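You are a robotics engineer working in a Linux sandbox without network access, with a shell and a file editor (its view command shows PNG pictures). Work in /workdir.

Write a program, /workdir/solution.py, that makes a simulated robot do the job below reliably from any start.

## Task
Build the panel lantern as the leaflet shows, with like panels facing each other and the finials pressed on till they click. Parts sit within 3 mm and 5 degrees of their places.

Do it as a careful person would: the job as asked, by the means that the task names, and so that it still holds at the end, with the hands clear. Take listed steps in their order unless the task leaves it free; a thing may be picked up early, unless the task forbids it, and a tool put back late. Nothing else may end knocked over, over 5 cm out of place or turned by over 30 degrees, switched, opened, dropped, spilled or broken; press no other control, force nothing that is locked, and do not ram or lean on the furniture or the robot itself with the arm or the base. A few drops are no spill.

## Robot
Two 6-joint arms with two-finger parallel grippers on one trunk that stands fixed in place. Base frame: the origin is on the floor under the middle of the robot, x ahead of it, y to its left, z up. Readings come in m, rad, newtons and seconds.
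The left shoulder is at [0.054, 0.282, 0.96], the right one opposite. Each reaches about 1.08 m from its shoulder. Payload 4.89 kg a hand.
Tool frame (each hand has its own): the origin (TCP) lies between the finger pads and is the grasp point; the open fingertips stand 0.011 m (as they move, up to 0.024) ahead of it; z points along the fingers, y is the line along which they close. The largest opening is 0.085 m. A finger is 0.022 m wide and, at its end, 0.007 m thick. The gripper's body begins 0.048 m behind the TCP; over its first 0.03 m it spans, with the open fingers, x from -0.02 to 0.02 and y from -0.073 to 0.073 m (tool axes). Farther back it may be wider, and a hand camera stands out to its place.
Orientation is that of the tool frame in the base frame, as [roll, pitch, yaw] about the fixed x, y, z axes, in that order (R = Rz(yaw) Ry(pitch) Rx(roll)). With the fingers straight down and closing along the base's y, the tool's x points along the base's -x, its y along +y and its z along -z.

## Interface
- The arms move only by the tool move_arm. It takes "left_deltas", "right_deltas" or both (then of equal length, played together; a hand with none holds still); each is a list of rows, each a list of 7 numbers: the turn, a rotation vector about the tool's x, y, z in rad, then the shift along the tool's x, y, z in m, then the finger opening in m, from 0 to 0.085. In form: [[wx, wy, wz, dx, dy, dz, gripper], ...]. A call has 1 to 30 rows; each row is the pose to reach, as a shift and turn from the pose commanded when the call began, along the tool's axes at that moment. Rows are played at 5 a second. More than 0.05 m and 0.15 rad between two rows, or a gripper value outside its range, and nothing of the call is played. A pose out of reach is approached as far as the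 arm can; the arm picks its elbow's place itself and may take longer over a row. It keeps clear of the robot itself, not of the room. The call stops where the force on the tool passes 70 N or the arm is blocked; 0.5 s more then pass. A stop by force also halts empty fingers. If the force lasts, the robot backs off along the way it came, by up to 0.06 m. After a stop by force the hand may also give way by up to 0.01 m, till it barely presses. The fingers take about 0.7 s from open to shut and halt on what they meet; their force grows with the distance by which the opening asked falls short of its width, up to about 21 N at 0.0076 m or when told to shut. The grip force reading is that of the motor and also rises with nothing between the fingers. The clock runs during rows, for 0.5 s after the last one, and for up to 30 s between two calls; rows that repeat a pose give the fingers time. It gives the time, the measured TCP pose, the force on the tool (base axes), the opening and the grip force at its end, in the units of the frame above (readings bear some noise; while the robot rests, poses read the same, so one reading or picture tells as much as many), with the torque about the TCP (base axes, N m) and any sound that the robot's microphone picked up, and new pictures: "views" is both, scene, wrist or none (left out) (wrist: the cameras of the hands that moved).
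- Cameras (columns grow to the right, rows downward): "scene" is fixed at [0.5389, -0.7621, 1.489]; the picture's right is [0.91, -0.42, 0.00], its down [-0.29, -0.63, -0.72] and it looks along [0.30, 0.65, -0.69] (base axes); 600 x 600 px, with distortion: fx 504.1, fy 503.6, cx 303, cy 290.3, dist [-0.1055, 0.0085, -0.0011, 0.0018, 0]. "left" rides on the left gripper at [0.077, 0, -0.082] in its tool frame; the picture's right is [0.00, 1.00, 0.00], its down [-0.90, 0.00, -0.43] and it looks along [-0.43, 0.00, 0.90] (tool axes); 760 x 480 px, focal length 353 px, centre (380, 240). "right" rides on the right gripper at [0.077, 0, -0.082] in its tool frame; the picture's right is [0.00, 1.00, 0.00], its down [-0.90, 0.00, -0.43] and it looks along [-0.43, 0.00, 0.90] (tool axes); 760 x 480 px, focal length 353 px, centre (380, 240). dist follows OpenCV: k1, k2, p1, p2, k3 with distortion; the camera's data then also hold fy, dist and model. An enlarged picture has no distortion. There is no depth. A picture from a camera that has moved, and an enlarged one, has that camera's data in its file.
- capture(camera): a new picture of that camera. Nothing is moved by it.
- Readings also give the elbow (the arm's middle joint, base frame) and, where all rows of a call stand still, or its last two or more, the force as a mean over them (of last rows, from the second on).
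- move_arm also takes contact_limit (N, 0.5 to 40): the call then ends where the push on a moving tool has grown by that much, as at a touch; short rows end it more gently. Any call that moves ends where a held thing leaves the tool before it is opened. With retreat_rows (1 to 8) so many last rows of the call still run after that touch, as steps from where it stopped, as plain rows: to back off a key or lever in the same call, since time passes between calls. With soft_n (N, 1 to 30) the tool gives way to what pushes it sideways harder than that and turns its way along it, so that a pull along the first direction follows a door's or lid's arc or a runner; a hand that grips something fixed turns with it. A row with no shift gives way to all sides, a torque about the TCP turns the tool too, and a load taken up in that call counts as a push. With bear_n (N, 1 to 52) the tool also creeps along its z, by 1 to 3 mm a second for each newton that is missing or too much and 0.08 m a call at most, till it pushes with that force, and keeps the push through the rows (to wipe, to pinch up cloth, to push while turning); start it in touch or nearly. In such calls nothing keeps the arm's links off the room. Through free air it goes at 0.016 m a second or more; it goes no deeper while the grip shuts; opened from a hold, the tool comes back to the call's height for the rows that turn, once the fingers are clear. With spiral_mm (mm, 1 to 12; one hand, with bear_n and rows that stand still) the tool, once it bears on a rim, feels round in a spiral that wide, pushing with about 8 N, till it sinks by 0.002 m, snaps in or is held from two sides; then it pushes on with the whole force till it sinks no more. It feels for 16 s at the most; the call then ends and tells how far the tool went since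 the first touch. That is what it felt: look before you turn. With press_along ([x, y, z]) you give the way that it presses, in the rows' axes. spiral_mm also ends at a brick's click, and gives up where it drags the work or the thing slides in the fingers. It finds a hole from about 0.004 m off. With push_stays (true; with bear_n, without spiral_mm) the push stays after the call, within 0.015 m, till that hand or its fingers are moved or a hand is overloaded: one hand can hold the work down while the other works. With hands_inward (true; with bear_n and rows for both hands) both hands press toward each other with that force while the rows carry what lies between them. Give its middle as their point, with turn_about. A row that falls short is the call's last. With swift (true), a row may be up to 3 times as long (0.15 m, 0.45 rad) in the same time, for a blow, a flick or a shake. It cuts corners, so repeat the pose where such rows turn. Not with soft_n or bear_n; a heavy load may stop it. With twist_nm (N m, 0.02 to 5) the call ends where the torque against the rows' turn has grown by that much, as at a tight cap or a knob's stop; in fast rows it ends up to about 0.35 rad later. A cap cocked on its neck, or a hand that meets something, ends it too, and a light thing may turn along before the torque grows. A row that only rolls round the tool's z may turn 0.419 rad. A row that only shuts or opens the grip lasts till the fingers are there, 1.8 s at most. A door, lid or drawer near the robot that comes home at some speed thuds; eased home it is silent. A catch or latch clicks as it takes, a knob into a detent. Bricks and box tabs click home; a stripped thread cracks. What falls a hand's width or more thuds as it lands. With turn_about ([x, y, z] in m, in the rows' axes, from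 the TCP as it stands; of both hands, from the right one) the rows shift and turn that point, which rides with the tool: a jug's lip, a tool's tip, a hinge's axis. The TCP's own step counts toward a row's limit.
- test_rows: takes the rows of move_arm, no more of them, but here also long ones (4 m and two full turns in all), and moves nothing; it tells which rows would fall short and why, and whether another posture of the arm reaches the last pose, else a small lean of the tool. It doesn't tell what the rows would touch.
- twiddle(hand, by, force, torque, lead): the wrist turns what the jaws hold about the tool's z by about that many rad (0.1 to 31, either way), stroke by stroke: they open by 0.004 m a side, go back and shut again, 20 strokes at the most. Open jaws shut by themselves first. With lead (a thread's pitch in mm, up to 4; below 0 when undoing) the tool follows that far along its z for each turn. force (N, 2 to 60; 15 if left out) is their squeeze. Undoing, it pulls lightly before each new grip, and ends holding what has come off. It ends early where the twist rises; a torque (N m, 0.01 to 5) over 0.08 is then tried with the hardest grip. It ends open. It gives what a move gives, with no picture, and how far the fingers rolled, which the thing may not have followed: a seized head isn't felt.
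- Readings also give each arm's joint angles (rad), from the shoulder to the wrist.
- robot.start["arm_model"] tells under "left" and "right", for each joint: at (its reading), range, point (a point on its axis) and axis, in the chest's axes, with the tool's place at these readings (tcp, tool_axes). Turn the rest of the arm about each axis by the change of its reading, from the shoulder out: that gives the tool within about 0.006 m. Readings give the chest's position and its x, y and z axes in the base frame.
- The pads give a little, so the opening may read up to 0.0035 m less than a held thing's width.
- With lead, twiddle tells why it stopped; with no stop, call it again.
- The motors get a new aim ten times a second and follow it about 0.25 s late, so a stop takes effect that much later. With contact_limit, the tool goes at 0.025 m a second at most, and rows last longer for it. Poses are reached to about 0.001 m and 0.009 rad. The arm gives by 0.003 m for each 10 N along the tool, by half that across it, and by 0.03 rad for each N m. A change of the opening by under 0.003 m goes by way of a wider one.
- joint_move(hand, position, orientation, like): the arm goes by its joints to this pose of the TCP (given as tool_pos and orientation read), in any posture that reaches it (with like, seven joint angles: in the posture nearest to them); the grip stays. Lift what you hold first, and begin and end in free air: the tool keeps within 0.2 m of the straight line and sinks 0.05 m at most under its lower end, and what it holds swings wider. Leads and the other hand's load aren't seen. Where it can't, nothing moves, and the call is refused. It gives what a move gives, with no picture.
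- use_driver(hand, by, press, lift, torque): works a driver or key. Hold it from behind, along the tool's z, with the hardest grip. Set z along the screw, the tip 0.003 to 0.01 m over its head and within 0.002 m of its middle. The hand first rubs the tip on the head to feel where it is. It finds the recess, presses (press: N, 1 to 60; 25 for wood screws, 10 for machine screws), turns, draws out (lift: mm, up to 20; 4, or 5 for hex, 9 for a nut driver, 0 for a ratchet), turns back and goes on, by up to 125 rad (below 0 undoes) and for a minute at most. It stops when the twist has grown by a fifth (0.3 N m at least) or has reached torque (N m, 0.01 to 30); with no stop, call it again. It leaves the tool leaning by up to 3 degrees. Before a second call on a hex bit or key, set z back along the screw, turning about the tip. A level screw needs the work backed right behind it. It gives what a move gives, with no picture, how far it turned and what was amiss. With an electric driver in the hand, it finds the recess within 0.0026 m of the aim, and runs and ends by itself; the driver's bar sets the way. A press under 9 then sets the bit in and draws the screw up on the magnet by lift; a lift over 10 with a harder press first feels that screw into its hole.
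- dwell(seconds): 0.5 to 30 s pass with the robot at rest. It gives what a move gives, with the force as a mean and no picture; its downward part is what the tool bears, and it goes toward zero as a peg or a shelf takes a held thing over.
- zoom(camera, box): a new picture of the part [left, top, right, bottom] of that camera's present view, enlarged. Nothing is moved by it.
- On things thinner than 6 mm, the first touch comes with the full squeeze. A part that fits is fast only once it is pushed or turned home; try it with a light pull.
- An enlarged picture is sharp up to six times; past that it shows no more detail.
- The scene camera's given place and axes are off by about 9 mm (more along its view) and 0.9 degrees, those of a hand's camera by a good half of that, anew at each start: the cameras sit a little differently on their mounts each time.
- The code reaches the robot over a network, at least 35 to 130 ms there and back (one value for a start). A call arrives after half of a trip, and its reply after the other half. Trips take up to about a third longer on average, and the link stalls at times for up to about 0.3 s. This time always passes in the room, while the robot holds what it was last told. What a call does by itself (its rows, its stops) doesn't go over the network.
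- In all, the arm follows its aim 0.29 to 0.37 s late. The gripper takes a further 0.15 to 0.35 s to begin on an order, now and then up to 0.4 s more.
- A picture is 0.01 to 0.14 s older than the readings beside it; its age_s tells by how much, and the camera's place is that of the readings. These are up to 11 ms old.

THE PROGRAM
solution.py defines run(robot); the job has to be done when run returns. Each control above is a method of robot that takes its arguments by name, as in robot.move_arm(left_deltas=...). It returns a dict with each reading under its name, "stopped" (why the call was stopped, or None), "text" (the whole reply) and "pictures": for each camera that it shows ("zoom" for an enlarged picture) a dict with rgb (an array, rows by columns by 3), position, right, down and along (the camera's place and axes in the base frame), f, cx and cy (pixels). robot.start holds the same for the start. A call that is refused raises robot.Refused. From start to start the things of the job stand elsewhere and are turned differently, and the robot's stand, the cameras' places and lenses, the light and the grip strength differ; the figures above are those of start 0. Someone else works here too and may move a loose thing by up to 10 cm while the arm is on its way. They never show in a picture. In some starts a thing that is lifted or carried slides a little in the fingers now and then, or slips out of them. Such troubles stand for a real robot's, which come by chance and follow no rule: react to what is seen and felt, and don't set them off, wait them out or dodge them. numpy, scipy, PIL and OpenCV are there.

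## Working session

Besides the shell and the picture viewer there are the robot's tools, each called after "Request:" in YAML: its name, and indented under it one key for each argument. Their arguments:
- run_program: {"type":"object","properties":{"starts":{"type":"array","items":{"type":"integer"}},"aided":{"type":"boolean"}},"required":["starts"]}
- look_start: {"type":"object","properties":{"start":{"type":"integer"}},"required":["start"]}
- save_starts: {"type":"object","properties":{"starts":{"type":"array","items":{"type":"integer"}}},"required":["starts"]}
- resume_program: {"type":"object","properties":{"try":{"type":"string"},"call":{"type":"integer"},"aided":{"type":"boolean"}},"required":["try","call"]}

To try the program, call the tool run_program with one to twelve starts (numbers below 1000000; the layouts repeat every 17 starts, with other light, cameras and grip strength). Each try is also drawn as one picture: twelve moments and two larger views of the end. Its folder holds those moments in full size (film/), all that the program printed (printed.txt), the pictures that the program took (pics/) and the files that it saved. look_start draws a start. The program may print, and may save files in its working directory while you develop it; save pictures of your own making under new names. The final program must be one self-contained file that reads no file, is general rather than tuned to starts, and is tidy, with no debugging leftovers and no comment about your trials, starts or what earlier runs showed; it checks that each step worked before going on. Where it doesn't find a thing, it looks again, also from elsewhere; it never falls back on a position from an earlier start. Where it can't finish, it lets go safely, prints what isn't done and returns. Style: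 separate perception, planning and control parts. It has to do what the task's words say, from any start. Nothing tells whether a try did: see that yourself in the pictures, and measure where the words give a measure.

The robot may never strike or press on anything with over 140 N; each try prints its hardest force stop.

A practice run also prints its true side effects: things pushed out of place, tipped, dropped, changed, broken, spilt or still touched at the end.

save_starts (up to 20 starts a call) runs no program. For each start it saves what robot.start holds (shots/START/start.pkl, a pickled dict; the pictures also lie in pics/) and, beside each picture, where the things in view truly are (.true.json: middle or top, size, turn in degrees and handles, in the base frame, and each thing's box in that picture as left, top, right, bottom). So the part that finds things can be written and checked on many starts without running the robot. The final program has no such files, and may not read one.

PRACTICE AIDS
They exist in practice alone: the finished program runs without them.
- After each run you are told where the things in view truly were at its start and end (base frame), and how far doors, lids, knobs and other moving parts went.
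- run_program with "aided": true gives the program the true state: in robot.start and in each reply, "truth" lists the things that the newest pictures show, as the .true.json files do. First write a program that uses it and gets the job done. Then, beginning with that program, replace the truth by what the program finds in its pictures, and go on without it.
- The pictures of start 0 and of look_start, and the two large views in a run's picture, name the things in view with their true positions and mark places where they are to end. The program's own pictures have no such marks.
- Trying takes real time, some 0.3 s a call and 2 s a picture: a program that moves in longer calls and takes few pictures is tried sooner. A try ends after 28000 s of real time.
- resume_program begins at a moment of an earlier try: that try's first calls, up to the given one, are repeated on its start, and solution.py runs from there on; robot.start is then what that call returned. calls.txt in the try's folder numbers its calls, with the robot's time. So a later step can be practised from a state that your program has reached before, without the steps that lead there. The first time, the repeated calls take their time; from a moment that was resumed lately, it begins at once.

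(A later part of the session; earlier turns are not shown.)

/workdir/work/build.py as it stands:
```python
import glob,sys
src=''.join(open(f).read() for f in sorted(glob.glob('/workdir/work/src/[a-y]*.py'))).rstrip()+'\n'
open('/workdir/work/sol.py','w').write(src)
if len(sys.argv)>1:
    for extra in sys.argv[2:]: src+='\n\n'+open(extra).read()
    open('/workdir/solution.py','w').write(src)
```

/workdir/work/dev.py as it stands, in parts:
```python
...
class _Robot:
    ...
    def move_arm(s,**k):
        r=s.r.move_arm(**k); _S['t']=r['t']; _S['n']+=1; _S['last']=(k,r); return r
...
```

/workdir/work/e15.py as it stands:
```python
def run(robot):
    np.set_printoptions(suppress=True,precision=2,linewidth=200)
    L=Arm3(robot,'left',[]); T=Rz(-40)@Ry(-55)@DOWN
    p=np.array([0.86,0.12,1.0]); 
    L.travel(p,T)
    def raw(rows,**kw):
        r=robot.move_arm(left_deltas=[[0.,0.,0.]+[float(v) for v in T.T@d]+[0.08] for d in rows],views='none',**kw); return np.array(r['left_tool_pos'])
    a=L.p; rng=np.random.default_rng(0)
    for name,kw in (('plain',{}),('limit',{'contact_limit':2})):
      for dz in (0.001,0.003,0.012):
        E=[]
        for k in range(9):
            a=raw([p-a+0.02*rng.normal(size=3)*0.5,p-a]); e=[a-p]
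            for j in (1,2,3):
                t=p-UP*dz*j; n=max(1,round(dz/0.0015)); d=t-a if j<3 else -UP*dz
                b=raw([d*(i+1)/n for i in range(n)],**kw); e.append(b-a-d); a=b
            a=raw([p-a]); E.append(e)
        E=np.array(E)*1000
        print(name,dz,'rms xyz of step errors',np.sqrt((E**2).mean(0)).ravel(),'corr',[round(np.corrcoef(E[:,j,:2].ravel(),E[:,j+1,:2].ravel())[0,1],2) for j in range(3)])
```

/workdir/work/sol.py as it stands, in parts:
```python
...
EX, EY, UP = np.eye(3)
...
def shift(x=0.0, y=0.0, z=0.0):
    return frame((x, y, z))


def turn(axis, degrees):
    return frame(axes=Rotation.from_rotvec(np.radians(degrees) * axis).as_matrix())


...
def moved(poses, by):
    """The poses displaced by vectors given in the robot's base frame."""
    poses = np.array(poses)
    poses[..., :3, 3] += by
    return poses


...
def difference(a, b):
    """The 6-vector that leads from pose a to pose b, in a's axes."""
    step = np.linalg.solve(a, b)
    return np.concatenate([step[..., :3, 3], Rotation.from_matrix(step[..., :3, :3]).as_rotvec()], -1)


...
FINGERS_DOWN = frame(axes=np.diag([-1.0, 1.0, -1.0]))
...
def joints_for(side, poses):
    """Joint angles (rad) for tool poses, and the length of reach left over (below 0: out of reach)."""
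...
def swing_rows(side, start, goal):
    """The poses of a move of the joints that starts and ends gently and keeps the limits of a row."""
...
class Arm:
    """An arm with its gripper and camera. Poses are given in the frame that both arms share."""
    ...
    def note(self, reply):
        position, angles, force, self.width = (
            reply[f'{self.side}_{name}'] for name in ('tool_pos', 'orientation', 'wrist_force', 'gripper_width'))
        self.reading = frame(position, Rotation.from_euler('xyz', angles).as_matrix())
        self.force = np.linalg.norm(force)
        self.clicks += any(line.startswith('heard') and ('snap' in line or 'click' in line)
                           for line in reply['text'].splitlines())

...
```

```bash
cd /workdir/runs/016_start5; c(){ sed -n "$1" log.txt | sed "s/{'contact_limit': /L/; s/('load', array(/ld/; s/stopped in row/row/; s/the force on the tool changed.*/touch/; s/  */ /g" | cut -c1-190; }; c 106,130p; c 207,231p; c 338,364p; c 705,726p
```

```text
 112.0 > plunge left candle@[-1. 1. 47.] t0 left t30 c0.6 (0, 0) [0. 0. 0.]
 114.0 #45 l 5 rows [-4.5 6.4 45.7] e [0.4 0.5 0.8] 0.27 F [ 0.3 -0.1 0.3] w37.5 sl161 L3} ld[ 0.6, 0.9, 12. ])) 
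 115.1 #46 l 1 rows [-4.5 6.5 45.8] e [0.4 0.6 0.9] 0.27 F [ 0.6 -0.5 -0.8] w37.5 sl162 ld[ 0.6, 1. , 12.1])) 
 116.5 #47 l 2 rows [-4.7 7.3 45.8] e [0.2 1.4 0.9] 0.27 F [ 0.2 -0.7 -0.2] w37.5 sl162 ld[ 0.4, 1.8, 12.1])) 
 117.8 #48 l 2 rows [-4.8 6.3 45.2] e [0.1 0.4 0.3] 0.27 F [-0.6 0.4 0.1] w37.5 sl162 ld[ 0.3, 0.8, 11.5])) 
 120.0 #49 l 7 rows [-5.5 5.1 41.3] e [-0.6 -0.8 2.4] 0.42 F [1.1 1.1 0.8] w37.5 sl162 L2} ld[-0.5, -0.1, 7.6])) row 8 (left hand): touch
 121.2 #50 l 1 rows [-5.4 5.1 45.1] e [-0.5 -0.8 0.2] 0.42 F [ 0.1 0.3 -0.6] w37.5 sl161 ld[-0.4, -0.1, 11.4])) 
 121.2 < plunge False
 121.2 > plunge left candle@[-0. -0. 33.] t0 left t30 c0.6 (0, 0) [ 0.1 0.2 -0. ]
 122.4 #51 l 1 rows [-5.4 5.1 45. ] e [-0.6 -1. 0.1] 0.42 F [ 0. 0.8 -0.3] w37.5 sl161 L3} ld[-0.4, -0.1, 11.3])) 
 123.6 #52 l 1 rows [-5.4 5.1 45.1] e [-0.6 -1. 0.2] 0.42 F [-0.2 -0.6 -0.4] w37.5 sl161 ld[-0.4, -0.1, 11.4])) 
 124.9 #53 l 2 rows [-4.3 5.3 44.8] e [ 0.5 -0.8 -0.1] 0.42 F [ 0.2 0.4 -1.2] w37.5 sl160 ld[ 0.7, 0.1, 11.1])) 
 126.3 #54 l 2 rows [-5.6 5.9 43.6] e [-0.8 -0.2 -1.3] 0.42 F [ 0.5 -0.1 -1.2] w37.5 sl162 ld[-0.6, 0.7, 9.9])) 
 127.6 #55 l 2 rows [-4.6 5. 45.2] e [ 0.2 -1.1 0.3] 0.42 F [-0.8 -0.2 -0.4] w37.5 sl161 ld[ 0.4, -0.2, 11.5])) 
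 130.0 #56 l 7 rows [-5.3 6. 39.7] e [-0.5 -0.1 0.8] 0.23 F [ 0.4 -0.4 -0.1] w37.5 sl161 L2} ld[-0.3, 0.7, 6. ])) 
 131.4 #57 l 2 rows [-5.3 5.8 35.7] e [-0.5 -0.3 -0.6] 0.23 F [-0.6 -0.1 -0.2] w37.5 sl161 L3} ld[-0.3, 0.5, 2. ])) 
 131.4 > send_home left candle@[-0. 0. 23.] t0 left t30 c0.6 (0, 0)
 132.9 #58 l 7 rows [-5.2 5.6 35.4] e [-0.4 -0.5 5.5] 0.23 F [0.2 0.5 1.1] w37.5 sl161 L3} ld[-0.2, 0.3, 1.7])) row 5 (left hand): touch
 132.9 < send_home True
 132.9 < plunge True
 132.9 > release left 0.055999999999999994
 134.7 #59 l 1 rows [-5.2 5.6 35.4] e [-0.4 -0.5 0.1] 0.23 F [-0.3 0.1 -0.7] w55.9 sl161 
 137.2 #60 l 8 rows [-14.1 17.3 92.1] e [ 0.5 -0.4 -1.3] 0.23 F [0. 0.7 0.3] w55.9 sl169 
 137.2 view 18 l f936 eye [-82.2 87.5 114.7]
 137.2 view 19 r f1166 eye [ -45.8 -196.5 107.8]
 231.2 > plunge left post@[ 58. -60. 98.] t0 left t25 c0.4 (0, 0) [0. 0. 0.]
 233.2 #104 l 5 rows [ 52. -60. 133.6] e [ 0.5 -2.4 0.3] 0.36 F [-0.2 0.2 -1. ] w18.1 sl60 L3} ld[ 58.8, -60.5, 4.4])) 
 234.4 #105 l 1 rows [ 52. -60. 133.7] e [ 0.5 -2.4 0.4] 0.36 F [ 0. -0.6 0. ] w18.1 sl60 ld[ 58.8, -60.5, 4.5])) 
 235.7 #106 l 2 rows [ 52. -60. 134.5] e [ 0.5 -2.4 1.2] 0.36 F [ 0.2 0. -0.6] w18.1 sl60 ld[ 58.8, -60.5, 5.3])) 
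 237.3 #107 l 2 rows [ 51.7 -58.3 132.6] e [ 0.2 -0.7 -0.7] 0.35 F [ 0.7 0. -1. ] w18.1 sl60 ld[ 57.3, -59.3, 3.3])) 
 238.6 #108 l 2 rows [ 51.5 -57.2 132.7] e [ 0. 0.4 -0.6] 0.38 F [-0.2 -0.9 -0.5] w18.1 sl59 ld[ 56.8, -57. , 3.4])) 
 240.6 #109 l 6 rows [ 51.2 -57.5 129.6] e [-0.3 0.1 2.3] 0.22 F [ 0.5 -0.3 0.8] w18.1 sl61 L2} ld[ 56.9, -57.4, 0.3])) row 6 (left hand): touch
 241.7 #110 l 1 rows [ 51.4 -57.6 133.7] e [-0.1 0. 0.4] 0.41 F [ 0. 0. -0.4] w18.1 sl59 ld[ 56.7, -57.3, 4.4])) 
 241.7 < plunge False
 241.7 > plunge left post@[ 57. -58. 85.] t0 left t25 c0.4 (0, 0) [ 0.1 -0.2 0. ]
 242.9 #111 l 1 rows [ 51.5 -58.2 133.3] e [-0. -0.4 0. ] 0.35 F [ 0.8 -0.2 0.3] w18.1 sl60 L3} ld[ 57.1, -59.2, 4. ])) 
 244.0 #112 l 1 rows [ 51.5 -58.2 133.3] e [-0. -0.4 0. ] 0.35 F [-0.5 -0.4 0.3] w18.1 sl60 ld[ 57.1, -59.2, 4. ])) 
 245.4 #113 l 2 rows [ 51.8 -59.3 133.1] e [ 0.3 -1.5 -0.2] 0.35 F [ 0.6 0.6 -0.7] w18.1 sl59 ld[ 57.4, -60.3, 3.8])) 
 246.8 #114 l 2 rows [ 51.6 -57.3 133.8] e [0.1 0.5 0.5] 0.35 F [ 0. 0.2 -1.2] w18.1 sl60 ld[ 57.2, -58.3, 4.5])) 
 249.1 #115 l 7 rows [ 51.7 -57.6 126.9] e [ 0.2 0.2 -0.4] 0.17 F [ 0.7 -0.6 -0.6] w18.1 sl61 L2} ld[ 57.4, -57.8, -2.4])) 
 251.7 #116 l 8 rows [ 51.6 -57.7 115.8] e [ 0.1 0.1 -0.5] 0.22 F [ 0.3 -0.3 0.2] w18.1 sl62 L3} ld[ 57.3, -57.6, -13.5])) 
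 251.7 > send_home left post@[ 58. -58. 68.] t0 left t25 c0.4 (0, 0)
 254.0 #117 l 10 rows [ 51.5 -57.5 111.3] e [-0. 0.3 5. ] 0.17 F [0.4 0.1 1.9] w18.1 sl63 L3} ld[ 57.2, -57.7, -18. ])) row 8 (left hand): touch
 254.0 < send_home True
 254.0 < plunge True
 254.0 > release left 0.036
 255.5 #118 l 1 rows [ 51.2 -56.7 111.2] e [-0.3 1.1 -0.1] 0.17 F [ 0.1 -0.1 -0.4] w36.1 sl64 
 258.1 #119 l 8 rows [ 38.6 -56.9 170.5] e [0.1 1.1 0.6] 0.17 F [-0.2 0.5 1.3] w36.1 sl64 
 258.1 view 30 l f558 eye [-57.5 -57.1 200. ]
 258.1 view 31 r f773 eye [ -57.5 -309.5 120.2]
 379.0 > plunge left post@[-58. 58. 96.] t0 left t25 c0.3 (0, 0) [0. 0. 0.]
 380.8 #181 l 4 rows [-67.4 58.7 134.7] e [-1.9 0.7 0.5] 0.21 F [ 0.2 0.8 -0.4] w18.0 sl216 L3} ld[-60.1, 58.8, 4. ])) 
 381.9 #182 l 1 rows [-67.3 58.7 134.8] e [-1.8 0.7 0.6] 0.21 F [-0.1 0. 0.6] w18.0 sl216 ld[-60. , 58.8, 4.1])) 
 383.3 #183 l 2 rows [-66.5 58.9 134.4] e [-1. 0.9 0.2] 0.21 F [-0.1 0. -0.4] w18.0 sl215 ld[-59.2, 59. , 3.7])) 
 384.6 #184 l 2 rows [-66.4 58.1 134.8] e [-0.9 0.1 0.6] 0.21 F [-0.3 0.2 -1.2] w18.0 sl215 ld[-59.1, 58.2, 4.1])) 
 386.0 #185 l 2 rows [-65.9 57.2 134.1] e [-0.4 -0.8 -0.1] 0.21 F [ 0.8 0.9 -1. ] w18.0 sl214 ld[-58.6, 57.3, 3.4])) 
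 388.0 #186 l 6 rows [-65.7 57.9 129.5] e [-0.2 -0.1 1.3] 0.26 F [ 0.6 -0.1 -0.6] w18.0 sl216 L2} ld[-57.9, 58.5, -1.1])) row 7 (left hand): touch
 389.2 #187 l 1 rows [-65.5 58. 134.1] e [ 0. -0. -0.1] 0.26 F [ 0.2 0.7 -0.1] w18.0 sl215 ld[-57.7, 58.6, 3.5])) 
 389.2 < plunge False
 389.2 > plunge left post@[-58. 58. 84.] t0 left t25 c0.3 (0, 0) [-0.4 -0.3 0. ]
 390.4 #188 l 1 rows [-65.6 58. 133.9] e [ 0.3 0.3 -0.3] 0.26 F [ 0.3 0.2 -0.2] w18.0 sl215 L3} ld[-57.8, 58.6, 3.3])) 
 391.6 #189 l 1 rows [-65.6 58. 133.9] e [ 0.3 0.3 -0.3] 0.26 F [ 0. -0.1 0.2] w18.0 sl215 ld[-57.8, 58.6, 3.3])) 
 392.9 #190 l 2 rows [-65.8 58.6 134.7] e [0.1 0.9 0.5] 0.26 F [ 0.3 -0.2 -0.7] w18.0 sl215 ld[-58. , 59.2, 4.1])) 
 394.3 #191 l 2 rows [-66. 58. 134.5] e [-0.1 0.3 0.3] 0.26 F [ 0.4 0.8 -0.5] w18.0 sl215 ld[-58.2, 58.6, 3.9])) 
 395.6 #192 l 2 rows [-66. 57.9 134.5] e [-0.1 0.2 0.3] 0.26 F [ 1.1 -0.8 0. ] w18.0 sl215 ld[-58.2, 58.5, 3.9])) 
 397.9 #193 l 7 rows [-66.1 57.6 129.5] e [-0.2 -0.1 1.3] 0.43 F [0.3 1. 0.9] w18.0 sl216 L2} ld[-58. , 58.6, -1.1])) row 8 (left hand): touch
 399.1 #194 l 1 rows [-65.6 56.7 134.9] e [ 0.3 -1. 0.7] 0.42 F [-0.6 0. -1.2] w18.0 sl214 ld[-57.5, 57.6, 4.3])) 
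 399.1 < plunge False
 399.1 > plunge left post@[-58. 57. 85.] t0 left t25 c0.3 (0, 0) [-0.4 -0.4 0. ]
 400.3 #195 l 1 rows [-65.6 56.7 134.8] e [ 0.3 -0.9 0.6] 0.47 F [ 0.6 0.8 -0.3] w18.0 sl214 L3} ld[-57.5, 57.7, 4.2])) 
 401.4 #196 l 1 rows [-65.6 56.7 134.8] e [ 0.3 -0.9 0.6] 0.47 F [0.6 1.2 0.2] w18.0 sl214 ld[-57.5, 57.7, 4.2])) 
 402.8 #197 l 2 rows [-65.9 57.8 133.5] e [ 0. 0.2 -0.7] 0.47 F [ 0.3 0. -0.3] w18.0 sl215 ld[-57.8, 58.8, 2.9])) 
 404.1 #198 l 2 rows [-67.8 58.2 134. ] e [-1.9 0.6 -0.2] 0.47 F [-0.2 -0.1 -0.9] w18.0 sl217 ld[-59.7, 59.2, 3.4])) 
 405.5 #199 l 2 rows [-66.6 57.5 134.9] e [-0.7 -0.1 0.7] 0.47 F [0.1 0.4 0.5] w18.0 sl215 ld[-58.5, 58.5, 4.3])) 
 408.2 #200 l 7 rows [-65.8 58. 128.2] e [0.1 0.4 0. ] 0.33 F [ 0.6 0.6 -0.4] w18.0 sl217 L2} ld[-57.7, 58.6, -2.4])) row 8 (left hand): touch
 410.8 #201 l 8 rows [-65.6 58.8 116.9] e [ 0.3 1.2 -0.3] 0.32 F [-0.2 0.3 -0.5] w18.0 sl219 L3} ld[-57.5, 59.2, -13.7])) 
 410.8 > send_home left post@[-58. 59. 67.] t0 left t25 c0.3 (0, 0)
 768.5 > pick finial@[-221. -157. -25.] t1 left t30 c0.7 (0, 0)
 772.2 #384 l 1 rows [-56.6 87.3 219.1] e [-0.1 0.1 0.2] 0.00 F [-0.2 0. 0.5] w37.4 sl156 
 772.2 > park right
 777.6 #385 r 22 rows [-390. -617.5 349.3] e [-0.7 2. 5.5] 0.47 F [0. 0.5 0.5] w85.1 sl243 
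 777.6 < park True
 782.9 #386 l 21 rows [-245. -154.7 51.2] e [-2.2 -2.9 2. ] 0.25 F [ 0.2 -0.7 0.9] w37.4 sl261 
 782.9 > confirm left finial@[-221. -157. -25.] t1
 782.9 view 91 l f1345 eye [-339.6 -129.1 71.9]
 782.9 fit 240 finial [91] 0.82/47 mid [-219.1 -156.9 -25.6] d0 [ 1.6 -0.3 -0.6] dR [-0.4 -0.3 -0. ] tilt0.6 TRUE-fit [-1.2 0.4 1.3] t0
 787.3 #388 l 15 rows [-224.9 -151.8 -10.8] e [ 1.3 3.4 -1.4] 0.50 F [0.3 0.5 0.5] w37.4 sl273 L4} row 16 (left hand): touch
 787.3 ! pick Mishap('the hand met something on its way to the finial')
 787.3 > release left 0.038
 789.8 #389 l 8 rows [-239.9 -149.3 47.7] e [ 1.6 2.3 -0.8] 0.51 F [ 0.9 -1.5 1. ] w37.4 sl260 
 789.8 > inspect finial@[-219. -157. -26.] t1
 794.3 #390 r 16 rows [-171.7 -208.9 60.3] e [-0.6 1.7 0.1] 0.26 F [0.3 0.4 1.4] w85.1 sl177 
 794.3 view 92 r f1302 eye [-213.6 -294.5 122.5]
 796.2 #392 l 2 rows [-245.9 -147.1 83.4] e [-1.7 0.7 -0.6] 0.15 F [-0.6 0.9 -0.3] w37.4 sl270 
 798.1 #393 l 1 rows [-246. -147.1 83.3] e [-1.3 0.5 -0.5] 0.11 F [ 0.5 -0.8 0.7] w85.4 sl270 
 798.1 view 93 l f1130 eye [-333.9 -113.9 117.8]
 798.1 > identify finial
 798.1 < identify Fit 0.67 [-220.2 -156.5 -37.1]
 798.1 < inspect True
```

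```bash
cd /workdir/runs/016_start5; c(){ sed -n "$1" log.txt | sed "s/{'contact_limit': /L/; s/('load', array(/ld/; s/stopped in row/row/; s/the force on the tool changed.*/touch/; s/  */ /g" | cut -c1-190; }; c 397,440p; c 666,690p; c 761,780p; grep -n "fit .* finial\|snap" log.txt | tail -n 22 | cut -c1-220
```

```text
 444.0 > plunge left blue panel@[ 57. 0. 209.] t0 left t45 c3.7 (0, 0) [0. 0. 0.]
 446.7 #218 l 9 rows [ 56.1 26.3 249.8] e [-2.2 -1.6 -1. ] 0.12 F [0.6 0.9 0.1] w2.5 sl17 L3} ld[ 55.7, -1.3, 122.3])) 
 447.9 #219 l 1 rows [ 56.1 26.3 249.7] e [-2.2 -1.6 -1.1] 0.12 F [-0.9 -0.4 -0.5] w2.5 sl17 ld[ 55.7, -1.3, 122.2])) 
 449.3 #220 l 2 rows [ 56.5 25.3 249.3] e [-1.8 -2.6 -1.5] 0.12 F [ 0.2 1. -0.4] w2.5 sl17 ld[ 56.1, -2.3, 121.8])) 
 450.8 #221 l 2 rows [ 57.8 27.9 251.9] e [-0.5 0. 1.1] 0.55 F [ 0.4 -0.5 -0.2] w2.5 sl14 ld[ 56.8, -1. , 124.7])) 
 452.1 #222 l 2 rows [ 58.7 28. 250.9] e [0.4 0.1 0.1] 0.32 F [ 0.2 -0.1 -0.2] w2.5 sl13 ld[ 57.4, 0.3, 123.5])) 
 454.5 #223 l 7 rows [ 59.1 28.8 244.7] e [ 0.8 0.9 -0.1] 0.32 F [-0.1 0.2 0.2] w2.5 sl14 L2} ld[ 57.8, 1.1, 117.3])) 
 459.1 #224 l 18 rows [ 59.3 28.3 217.3] e [ 1. 0.5 -0.5] 0.32 F [-0.3 -0.1 0.7] w2.5 sl22 L3} ld[58. , 0.6, 89.9])) 
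 459.1 > send_home left blue panel@[ 58. 0. 149.] t0 left t45 c3.7 (0, 0)
 459.1 > measure left
 459.1 view 50 l f419 eye [ 60.6 128.7 212. ]
 459.1 view 51 r f657 eye [ 14.7 -198.2 219. ]
 459.1 fit 171 base [50, 51] 0.80/24 mid [-0.3 0.6 4.1] d0 [-0.7 0.4 -0.3] dR [ 0. 0. -0.] tilt0.1 
 459.1 fit 172 post [50, 51] 0.71/175 mid [ 57.6 -58.8 62.1] d0 [ 0.3 -0.2 -0.1] dR [-0.1 -0. -1.1] tilt0.3 TRUE-fit [0.1 1.3 0.7] t0
 459.1 fit 173 post [50, 51] 0.68/180 mid [58.6 61.1 61.3] d0 [0.6 0.7 0.3] dR [-1.1 -0.1 0.5] tilt1.6 TRUE-fit [-0.9 -0.5 1.5] t2
 459.1 fit 174 blue panel [50, 51] 0.65/119 mid [ 58.7 1. 147.8] d0 [ 0.7 0.7 -1.5] dR [ 0.2 -0.4 0. ] tilt0.3 TRUE-fit [0. 2.5 0.9] t0
 459.1 < send_home False
 462.2 #227 l 7 rows [ 59.4 28.1 251.5] e [ 0.9 0.6 -0.8] 0.19 F [ 0.5 -0.8 -0.6] w2.5 sl12 ld[ 58.8, 1.1, 122.5])) 
 462.2 < plunge False
 462.2 > plunge left blue panel@[ 59. 1. 182.] t0 left t45 c3.7 (0, 0) [-0.2 -0.1 -0. ]
 463.4 #228 l 1 rows [ 58.4 27.8 251.8] e [-0.3 -1.2 -0.2] 0.20 F [-0.4 -0.4 -0.8] w2.5 sl13 L3} ld[ 57.8, 0.8, 122.8])) 
 464.5 #229 l 1 rows [ 58.4 27.8 251.7] e [-0.3 -1.2 -0.3] 0.20 F [ 0.6 -0.1 -1.3] w2.5 sl13 ld[ 57.8, 0.8, 122.7])) 
 465.9 #230 l 2 rows [ 59.1 28.8 251.6] e [ 0.4 -0.2 -0.4] 0.20 F [-0.4 -0.4 -0.3] w2.5 sl12 ld[ 58.5, 1.8, 122.6])) 
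 467.3 #231 l 2 rows [ 59.2 28.8 252.2] e [ 0.5 -0.2 0.2] 0.20 F [ 0.4 -0.5 0.2] w2.5 sl12 ld[ 58.6, 1.8, 123.2])) 
 468.6 #232 l 2 rows [ 59.2 28.7 252.2] e [ 0.5 -0.3 0.2] 0.41 F [ 0.4 0.3 -0.3] w2.5 sl13 ld[ 58.9, 0.5, 123.5])) 
 471.0 #233 l 7 rows [ 59. 28.5 246.2] e [ 0.3 -0.5 0.2] 0.41 F [-0.1 -0.1 0. ] w2.5 sl15 L2} ld[ 58.7, 0.3, 117.5])) 
 475.6 #234 l 18 rows [ 58.4 29.4 219.4] e [-0.3 0.4 0.4] 0.41 F [-0.1 0.4 0.2] w2.5 sl23 L3} ld[58.1, 1.2, 90.7])) 
 475.6 > send_home left blue panel@[ 58. 2. 150.] t0 left t45 c3.7 (0, 0)
 475.6 > measure left
 475.6 view 52 l f423 eye [ 60. 130.1 213.4]
 475.6 view 53 r f659 eye [ 14.7 -198.2 219. ]
 475.6 fit 175 base [52, 53] 0.81/26 mid [-0.3 0.8 4. ] d0 [ 0.1 0.2 -0.1] dR [ 0. 0. -0.] tilt0.1 
 475.6 fit 176 post [52, 53] 0.74/172 mid [ 57.7 -58.6 61.8] d0 [ 0. -0.2 -0.3] dR [-0.3 0.1 -0.3] tilt0.0 TRUE-fit [-0. 1.1 1. ] t0
 475.6 fit 177 post [52, 53] 0.70/179 mid [58.5 61.4 61.3] d0 [0. 0.4 0. ] dR [ 0. -0.1 -0.2] tilt1.5 TRUE-fit [-0.8 -0.9 1.4] t2
 475.6 fit 178 blue panel [52, 53] 0.68/116 mid [ 58.2 3.2 150. ] d0 [ 0.1 1.9 -0.2] dR [0.2 0.2 0.1] tilt0.1 TRUE-fit [-0.5 1.3 0.8] t0
 481.8 #237 l 22 rows [ 57.1 27.2 133.4] e [-0.5 1.1 0.3] 0.41 F [ 0. -2.2 -0.2] w2.5 sl42 L5} ld[56.7, 0.7, 4.5])) 
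 484.0 #238 l 8 rows [ 57.4 26.2 129.7] e [-0.2 0.1 4.6] 0.17 F [ 0.2 -0.5 1.1] w2.5 sl42 L3} ld[57. , 0.4, 0.7])) row 7 (left hand): touch
 484.0 < send_home True
 484.0 < plunge True
 484.0 > release left 0.020399999999999998
 485.6 #239 l 1 rows [ 57.3 26.2 129.7] e [-0.3 0.1 0. ] 0.17 F [ 0. 0.1 -0.6] w19.9 sl42 
 488.1 #240 l 8 rows [ 57.4 51.1 184.5] e [-0.4 1.8 -0.6] 0.11 F [-0.3 0.2 0.3] w19.9 sl34 
 488.1 view 54 l f556 eye [ 59. 151.5 178.8]
 488.1 view 55 r f656 eye [ 14.7 -198.2 219.1]
 730.9 > plunge right diffuser@[ 1. 2. 163.] t0 right t30 c0.4 (0, 0) [0. 0. 0.]
 733.1 #360 r 6 rows [ -1.7 -4.5 170.6] e [ 2.5 0.5 -1.1] 0.41 F [-0.5 -0.8 -0.3] w17.6 sl61 L3} ld[ 2.9, 0.7, 132.2])) 
 734.2 #361 r 1 rows [ -1.7 -4.5 170.8] e [ 2.5 0.5 -0.9] 0.41 F [ 0. 0.4 -0.8] w17.6 sl61 ld[ 2.9, 0.7, 132.4])) 
 735.6 #362 r 2 rows [ -1.7 -4.4 171. ] e [ 2.5 0.6 -0.7] 0.41 F [ 0. -0.3 -1.2] w17.6 sl61 ld[ 2.9, 0.8, 132.6])) 
 737.0 #363 r 2 rows [ -4.5 -4.6 171.1] e [-0.3 0.4 -0.6] 0.55 F [ 0.3 -0.1 -1.1] w17.6 sl62 ld[ -0.3, 0.9, 132.7])) 
 738.3 #364 r 2 rows [ -5. -4.7 171.4] e [-0.8 0.3 -0.3] 0.55 F [ 0.1 0.8 -0.3] w17.6 sl63 ld[ -0.8, 0.8, 133. ])) 
 740.5 #365 r 6 rows [ -4.7 -4.7 167.3] e [-0.5 0.3 1.6] 0.41 F [ 0.2 0. -0.5] w17.6 sl63 L2} ld[ -0.5, 0.6, 128.8])) row 7 (right hand): touch
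 741.7 #366 r 1 rows [ -4.9 -4.7 171. ] e [-0.7 0.3 -0.7] 0.38 F [ 0.9 0.4 -1.1] w17.6 sl62 ld[ -0.6, 0.5, 132.5])) 
 741.7 < plunge False
 741.7 > plunge right diffuser@[ -1. 1. 146.] t0 right t30 c0.4 (0, 0) [ 0.2 0. -0. ]
 742.9 #367 r 1 rows [ -4.9 -4.5 171.8] e [-0.9 0.4 0.1] 0.38 F [ 0.2 -0.1 -1.7] w17.6 sl62 L3} ld[ -0.6, 0.7, 133.3])) 
 744.0 #368 r 1 rows [ -4.9 -4.5 171.8] e [-0.9 0.4 0.1] 0.38 F [-0.1 -0.1 -1. ] w17.6 sl62 ld[ -0.6, 0.7, 133.3])) 
 745.4 #369 r 2 rows [ -4.7 -4.4 171.9] e [-0.7 0.5 0.2] 0.38 F [-0.6 -0.2 -0.6] w17.6 sl62 ld[ -0.4, 0.8, 133.4])) 
 746.7 #370 r 2 rows [ -4.3 -4.9 172.6] e [-0.3 0. 0.9] 0.38 F [ 0.1 -0.4 -2.2] w17.6 sl62 ld[ -0. , 0.3, 134.1])) 
 748.1 #371 r 2 rows [ -3.2 -4.8 172.1] e [0.8 0.1 0.4] 0.38 F [-0.4 0.7 -0.9] w17.6 sl61 ld[ 1.1, 0.4, 133.6])) 
 750.4 #372 r 7 rows [ -4. -4.1 166. ] e [0. 0.8 0.3] 0.38 F [ 0.6 -0.5 -1. ] w17.6 sl62 L2} ld[ 0.3, 1.1, 127.5])) 
 751.8 #373 r 2 rows [ -4.7 -4.3 162.6] e [-0.7 0.6 -0.5] 0.38 F [ 0.3 -0.1 -1.1] w17.6 sl64 L3} ld[ -0.4, 0.9, 124.1])) 
 751.8 > send_home right diffuser@[ -0. 1. 138.] t0 right t30 c0.4 (0, 0)
 753.2 #374 r 7 rows [ -4.3 -5.1 161.8] e [-0.3 -0.2 5.1] 0.33 F [ 0.5 -0.4 -0.5] w17.6 sl65 L3} ld[ 0.2, 0.2, 123.4])) row 4 (right hand): touch
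 753.2 < send_home True
 753.2 < plunge True
 753.2 > release right 0.036
 754.8 #375 r 1 rows [ -3.3 -5. 161.5] e [ 0.7 -0.1 -0.3] 0.21 F [ 0.2 -0.2 1. ] w35.8 sl64 
 757.4 #376 r 8 rows [-14.7 -15.3 220.5] e [0.1 0.8 0.7] 0.32 F [-0.4 -0.1 -0.5] w35.8 sl66 
 757.4 view 87 l f683 eye [-48.1 187.4 219. ]
 832.6 > plunge left finial@[ 57. -57. 169.] t0 left t30 c0.7 (0, 0) [0. 0. 0.]
 834.4 #411 l 4 rows [ 53.7 -54.8 173.6] e [-0.6 -0.6 0.4] 0.20 F [1. 0.1 0.4] w20.0 sl70 L3} ld[ 57.2, -58.2, 146.2])) 
 835.5 #412 l 1 rows [ 53.7 -54.8 173.7] e [-0.6 -0.6 0.5] 0.20 F [-0.3 0.1 0.3] w20.0 sl70 ld[ 57.2, -58.2, 146.3])) 
 836.9 #413 l 2 rows [ 52.8 -55.3 173.5] e [-1.5 -1.1 0.3] 0.20 F [-0.1 0.5 0. ] w20.0 sl71 ld[ 56.3, -58.7, 146.1])) 
 838.2 #414 l 2 rows [ 53.4 -55.2 174.2] e [-0.9 -1. 1. ] 0.20 F [-0.2 -0.4 0.9] w20.0 sl70 ld[ 56.9, -58.6, 146.8])) 
 839.6 #415 l 2 rows [ 54.4 -54.2 174.5] e [ 0.1 -0. 1.3] 0.32 F [ 0.7 -0.5 -0.2] w20.0 sl69 ld[ 57.7, -57.7, 147.1])) 
 842.0 #416 l 7 rows [ 54.2 -54.1 168.1] e [-0.1 0.1 0.9] 0.32 F [-0.9 0.2 0.2] w20.0 sl70 L2} ld[ 57.5, -57.6, 140.7])) 
 843.7 #417 l 4 rows [ 53.7 -55.2 162. ] e [-0.6 -1. 0.2] 0.32 F [-0.3 0.6 -1.3] w20.0 sl71 L3} ld[ 57. , -58.7, 134.6])) 
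 843.7 > send_home left finial@[ 57. -59. 147.] t1 left t30 c0.7 (0, 0)
 845.4 #418 l 8 rows [ 54. -55. 159.5] e [-0.3 -0.8 5.3] 0.20 F [ 0. 0.3 -0.2] w20.0 sl72 L3} ld[ 57.4, -58.5, 132.1])) row 5 (left hand): touch
 847.5 #419 l 12 rows [ 54.9 -54.2 159.6] e [ 0.6 -0. 11.4] 0.26 F [ 0.3 -0.5 0.8] w20.0 sl71 L6.0} ld[ 58.3, -57.5, 132.2])) row 7 (left hand): touch
 847.5 < send_home True
 847.5 < plunge True
 847.5 > release left 0.038
 849.6 #420 l 1 rows [ 54.9 -54.3 159.5] e [ 0.6 -0.1 0. ] 0.26 F [ 0.2 -0.9 -1.1] w38.0 sl71 
 852.2 #421 l 8 rows [ 43.1 -43.6 218.1] e [-0.3 -0.2 0.6] 0.26 F [ 0.1 -0.3 0.1] w38.0 sl72 
 852.2 view 99 l f1397 eye [-25. 26.6 240.1]
 852.2 view 100 r f1765 eye [ -44.3 -240.4 225.1]
 852.2 fit 263 crown [99, 100] 0.57/48 mid [ 0.9 0.9 125.8] d0 [-0. -0.5 -0.4] dR [ 0.1 -0.1 0. ] tilt0.2 TRUE-fit [-1.2 -0.4 0.9] t0
 852.2 fit 264 finial [99, 100] 0.58/94 mid [ 57.8 -57.9 143.8] d0 [ 0.1 -0.4 0.6] dR [-0.5 -0.1 0. ] tilt0.6 TRUE-fit [-0.1 0.4 0.9] t0
713: 782.9      fit 240 finial [91] 0.82/47 mid [-219.1 -156.9  -25.6] d0 [ 1.6 -0.3 -0.6] dR [-0.4 -0.3 -0. ] tilt0.6 TRUE-fit [-1.2  0.4  1.3] t0
747: 813.4      fit 259 finial [96] 0.82/48 mid [-219.5 -156.7  -25.6] d0 [ 1.  -0.3 -0.9] dR [-0.1 -0.4  0. ] tilt1.3 TRUE-fit [-0.8  0.2  1.4] t0
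759: 830.7      fit 262 finial [97, 98] 0.37/62 mid [ 57.8 -56.  167. ] d0 [-1.5  1.4  1.3] dR [-0.6  0.   0.2] tilt0.9 TRUE-fit [-0.1 -0.4 -0.2] t1
770: 845.4       #418 l 8 rows [ 54.  -55.  159.5] e [-0.3 -0.8  5.3] 0.20 F [ 0.   0.3 -0.2] w20.0 sl72 {'contact_limit': 3} ('load', array([ 57.4, -58.5, 132.1])) stopped in row 5 (left hand): the force on the tool cha
780: 852.2    fit 264 finial [99, 100] 0.58/94 mid [ 57.8 -57.9 143.8] d0 [ 0.1 -0.4  0.6] dR [-0.5 -0.1  0. ] tilt0.6 TRUE-fit [-0.1  0.4  0.9] t0
797: 876.4      fit 274 finial [103] 0.61/43 mid [-53.  136.4 -13.6] d0 [ 0.8  0.9 -0.8] dR [ 0.  -0.3  0. ] tilt0.1 TRUE-fit [-1.3  0.2  1.4] t0
809: 895.3      fit 277 finial [104, 105] 0.36/54 mid [ 56.6  55.7 170.8] d0 [-2.2 -0.3  1.8] dR [-0.9 -1.2  0.3] tilt1.5 TRUE-fit [ 0.1 -0.2  1. ] t0
820: 909.9       #449 l 8 rows [ 55.7  57.8 158.6] e [ 0.9 -0.3  5.3] 0.41 F [-0.6 -0.3 -1.2] w19.7 sl108 {'contact_limit': 3} ('load', array([ 60. ,  57.8, 131.7])) stopped in row 6 (left hand): the force on the tool ch
830: 916.0    fit 279 finial [106, 107] 0.57/91 mid [ 59.   58.2 143. ] d0 [-0.2 -0.   0.2] dR [-0.2 -0.   0. ] tilt0.2 TRUE-fit [-1.3  0.3  1.8] t0
846: 932.1      fit 289 finial [110] 0.71/48 mid [ -65.2 -423.8  -25.5] d0 [-0.3  1.2 -0.8] dR [ 0.4  0.  -0. ] tilt1.1 TRUE-fit [-0.1 -0.7  1.2] t0
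859: 949.1      fit 292 finial [111, 112] 0.47/62 mid [-55.8 -57.7 162.9] d0 [-1.2 -0.2  0.8] dR [-0.8  0.4  0.4] tilt0.4 TRUE-fit [0.5 0.2 0.9] t0
870: 963.9       #478 r 8 rows [-62.4 -62.6 159. ] e [0.5 0.4 5.1] 0.40 F [ 0.9  1.  -0.8] w19.8 sl148 {'contact_limit': 3} ('load', array([-58.3, -57.4, 131.2])) stopped in row 5 (right hand): the force on the tool chan
880: 970.1    fit 294 finial [113, 114] 0.65/91 mid [-58.3 -58.3 143.4] d0 [ 0.4 -0.6  0.9] dR [ 0.1  0.2 -0. ] tilt0.3 TRUE-fit [ 0.  -0.2  1.3] t0
897: 991.4      fit 304 finial [117] 0.82/45 mid [-217.1 -396.6  -25.6] d0 [ 1.3  0.4 -0.6] dR [ 0.  -0.4 -0. ] tilt1.3 TRUE-fit [-1.2  0.1  1.4] t0
912:1012.0      fit 307 finial [118, 119] 0.35/62 mid [-59.9  60.7 168.7] d0 [0.8 0.4 1.9] dR [-0.4  2.3 -0. ] tilt2.3 TRUE-fit [-0.4 -0.2  1. ] t1
923:1026.7       #508 r 8 rows [-67.3  55.6 158.1] e [-0.  -0.5  5.4] 0.32 F [0.5 0.1 0.5] w20.0 sl82 {'contact_limit': 3} ('load', array([-58.6,  58.2, 131.7])) stopped in row 6 (right hand): the force on the tool chang
933:1033.0    fit 309 finial [120, 121] 0.64/96 mid [-58.4  58.1 143.7] d0 [ 0.2 -0.4  1. ] dR [ 0.3 -0.3  0. ] tilt0.4 TRUE-fit [0.1 0.4 1.1] t0
```

```bash
cd /workdir/work; cat > e16.py <<'E'
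import pickle
def run(robot):
    A=Arm(robot,'left'); rng=np.random.default_rng(1); out=[]; C=A.reading
    def go(poses,tag,**o):
        nonlocal C
        while poses:
            st=difference(C,np.array(poses[:20])); rows=np.c_[st[:,3:],st[:,:3],np.full(len(st),0.085)]
            r=robot.move_arm(left_deltas=rows.tolist(),views='none',**o); A.note(r); C=poses[:20][-1]; poses=poses[20:]
        out.append((tag,C,A.reading,r['stopped'],r['t'],rows))
    for k in range(20):
        while True:
            G=shift(*rng.uniform((0.62,0.05,1.0),(0.85,0.45,1.1)))@turn(UP,rng.uniform(-60,30))@turn(EY,-rng.uniform(15,45))@FINGERS_DOWN
            if joints_for('left',G)[1]>0.03: break
        h=(0,1,3,6)[k%4]
        go(swing_rows('left',C,G)+[G]*h,'travel%d'%h)
        go([G]*3,'still')
        go([moved(G,0.003*UP),G,G],'hop')
        go([moved(G,0.003*UP),G,G,G,G,G],'hoplong')
        go([moved(G,0.01*UP),moved(G,0.005*UP),moved(G,0.002*UP),G,G],'hopbig')
        go([moved(G,-0.001*UP*i) for i in (1,2,3,4,5,6,6)],'plunge',contact_limit=3)
    pickle.dump(out,open('out.pkl','wb'))
E
python3 build.py x e16.py
```

```text
(no output)
```

Request:
run_program:
  starts: [5,11]
  aided: true

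```text
start 5: the program ran to its end; ended at 231 s after 120 calls; force stops 0; side effects: none; picture: runs/017_start5/film.png
truly, at the start (base frame, m): battery candle middle [0.678, -0.179, 0.773], turned 141.0 degrees; opal chimney middle [0.825, -0.264, 0.789], turned 109.0 degrees; grooved post middle [0.719, 0.4, 0.835], turned -90.0 degrees; grooved post middle [0.784, 0.4, 0.835], turned -90.0 degrees; grooved post middle [0.849, 0.4, 0.835], turned -90.0 degrees; grooved post middle [0.914, 0.4, 0.835], turned -90.0 degrees; fabric panel middle [0.85, 0.29, 0.811], turned -90.0 degrees; fabric panel middle [0.718, 0.29, 0.812], turned -90.0 degrees; fabric panel middle [0.915, 0.29, 0.811], turned -90.0 degrees; fabric panel middle [0.785, 0.29, 0.811], turned -90.0 degrees; crown frame middle [0.864, -0.1, 0.769], turned -90.0 degrees; opal diffuser middle [0.932, -0.28, 0.765], turned -115.0 degrees; finial middle [0.815, 0.236, 0.764], turned 19.0 degrees; finial middle [0.651, -0.297, 0.752], turned 78.0 degrees; finial middle [0.649, -0.057, 0.752], turned -37.0 degrees; finial middle [0.804, -0.325, 0.752], turned 152.0 degrees
truly, at the end (base frame, m): battery candle middle [0.678, -0.179, 0.773], turned 141.0 degrees; opal chimney middle [0.825, -0.264, 0.789], turned 109.0 degrees; grooved post middle [0.719, 0.4, 0.835], turned -90.0 degrees; grooved post middle [0.784, 0.4, 0.835], turned -90.0 degrees; grooved post middle [0.849, 0.4, 0.835], turned -90.0 degrees; grooved post middle [0.914, 0.4, 0.835], turned -90.0 degrees; fabric panel middle [0.85, 0.29, 0.811], turned -90.0 degrees; fabric panel middle [0.718, 0.29, 0.812], turned -90.0 degrees; fabric panel middle [0.915, 0.29, 0.811], turned -90.0 degrees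; fabric panel middle [0.785, 0.29, 0.811], turned -90.0 degrees; crown frame middle [0.864, -0.1, 0.769], turned -90.0 degrees; opal diffuser middle [0.932, -0.28, 0.765], turned -115.0 degrees; finial middle [0.815, 0.236, 0.764], turned 19.0 degrees; finial middle [0.651, -0.297, 0.752], turned 78.0 degrees; finial middle [0.649, -0.057, 0.752], turned -37.0 degrees; finial middle [0.804, -0.325, 0.752], turned 152.0 degrees

start 11: the program ran to its end; ended at 236 s after 120 calls; force stops 0; side effects: none; picture: runs/017_start11/film.png
truly, at the start (base frame, m): battery candle middle [0.728, 0.165, 0.773], turned 179.0 degrees; opal chimney middle [0.783, -0.402, 0.789], turned 144.0 degrees; grooved post middle [0.769, 0.3, 0.835], turned -90.0 degrees; grooved post middle [0.834, 0.3, 0.835], turned -90.0 degrees; grooved post middle [0.899, 0.3, 0.835], turned -90.0 degrees; grooved post middle [0.964, 0.3, 0.835], turned -90.0 degrees; fabric panel middle [0.9, 0.19, 0.811], turned -90.0 degrees; fabric panel middle [0.768, 0.19, 0.811], turned -90.0 degrees; fabric panel middle [0.965, 0.19, 0.811], turned -90.0 degrees; fabric panel middle [0.835, 0.19, 0.811], turned -90.0 degrees; crown frame middle [0.914, -0.2, 0.769], turned -90.0 degrees; opal diffuser middle [0.953, -0.425, 0.763], turned -20.0 degrees; finial middle [0.687, -0.198, 0.752], turned 103.0 degrees; finial middle [0.792, -0.182, 0.764], turned -22.0 degrees; finial middle [0.701, -0.124, 0.752], turned 104.0 degrees; finial middle [0.729, -0.041, 0.764], turned -91.0 degrees
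truly, at the end (base frame, m): battery candle middle [0.728, 0.165, 0.773], turned 179.0 degrees; opal chimney middle [0.783, -0.402, 0.789], turned 144.0 degrees; grooved post middle [0.769, 0.3, 0.835], turned -90.0 degrees; grooved post middle [0.834, 0.3, 0.835], turned -90.0 degrees; grooved post middle [0.899, 0.3, 0.835], turned -90.0 degrees; grooved post middle [0.964, 0.3, 0.835], turned -90.0 degrees; fabric panel middle [0.9, 0.19, 0.811], turned -90.0 degrees; fabric panel middle [0.768, 0.19, 0.811], turned -90.0 degrees; fabric panel middle [0.965, 0.19, 0.811], turned -90.0 degrees; fabric panel middle [0.835, 0.19, 0.811], turned -90.0 degrees; crown frame middle [0.914, -0.2, 0.769], turned -90.0 degrees; opal diffuser middle [0.953, -0.425, 0.763], turned -20.0 degrees; finial middle [0.687, -0.198, 0.752], turned 103.0 degrees; finial middle [0.792, -0.182, 0.764], turned -22.0 degrees; finial middle [0.701, -0.124, 0.752], turned 104.0 degrees; finial middle [0.729, -0.041, 0.764], turned -91.0 degrees
```

```bash
cd /workdir; ls; ls work work/src; wc -l work/src/*; cat work/e16.py
```

```text
pics
runs
shots
solution.py
start0
work
work:
ba1.py
base.py
build.py
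cal.pkl
col1.py
d102.png
d103.png
d104.png
d106.png
d108.png
d109.png
d110.png
d111.png
d112.png
d114.png
d117.png
d118.png
data.py
dev.py
e10.py
e11.py
e12.py
e13.py
e14.py
e15.py
e16.py
e8.py
e9.py
kin.py
layouts.py
m.png
m0.png
m1.png
m2.png
mont.py
o1.txt
o2.txt
reach1.py
sol.py
src
src_v0
t_bias.py
t_cal.py
t_col.py
t_det.py
t_dim.py
t_far.py
t_gam.py
t_l1.py
t_ov.py
t_plan.py
t_sp.py
t_sup.py
viz.py

work/src:
a_geometry.py
b_parts.py
c1_robot.py
c2_scene.py
d1_views.py
d2_survey.py
e1_grasps.py
e2_paths.py
f1_arm.py
f2_hands.py
g_job.py
  156 work/src/a_geometry.py
  199 work/src/b_parts.py
   95 work/src/c1_robot.py
   47 work/src/c2_scene.py
  201 work/src/d1_views.py
  179 work/src/d2_survey.py
  248 work/src/e1_grasps.py
  103 work/src/e2_paths.py
  132 work/src/f1_arm.py
  177 work/src/f2_hands.py
  196 work/src/g_job.py
 1733 total
import pickle
def run(robot):
    A=Arm(robot,'left'); rng=np.random.default_rng(1); out=[]; C=A.reading
    def go(poses,tag,**o):
        nonlocal C
        while poses:
            st=difference(C,np.array(poses[:20])); rows=np.c_[st[:,3:],st[:,:3],np.full(len(st),0.085)]
            r=robot.move_arm(left_deltas=rows.tolist(),views='none',**o); A.note(r); C=poses[:20][-1]; poses=poses[20:]
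        out.append((tag,C,A.reading,r['stopped'],r['t'],rows))
    for k in range(20):
        while True:
            G=shift(*rng.uniform((0.62,0.05,1.0),(0.85,0.45,1.1)))@turn(UP,rng.uniform(-60,30))@turn(EY,-rng.uniform(15,45))@FINGERS_DOWN
            if joints_for('left',G)[1]>0.03: break
        h=(0,1,3,6)[k%4]
        go(swing_rows('left',C,G)+[G]*h,'travel%d'%h)
        go([G]*3,'still')
        go([moved(G,0.003*UP),G,G],'hop')
        go([moved(G,0.003*UP),G,G,G,G,G],'hoplong')
        go([moved(G,0.01*UP),moved(G,0.005*UP),moved(G,0.002*UP),G,G],'hopbig')
        go([moved(G,-0.001*UP*i) for i in (1,2,3,4,5,6,6)],'plunge',contact_limit=3)
    pickle.dump(out,open('out.pkl','wb'))
```

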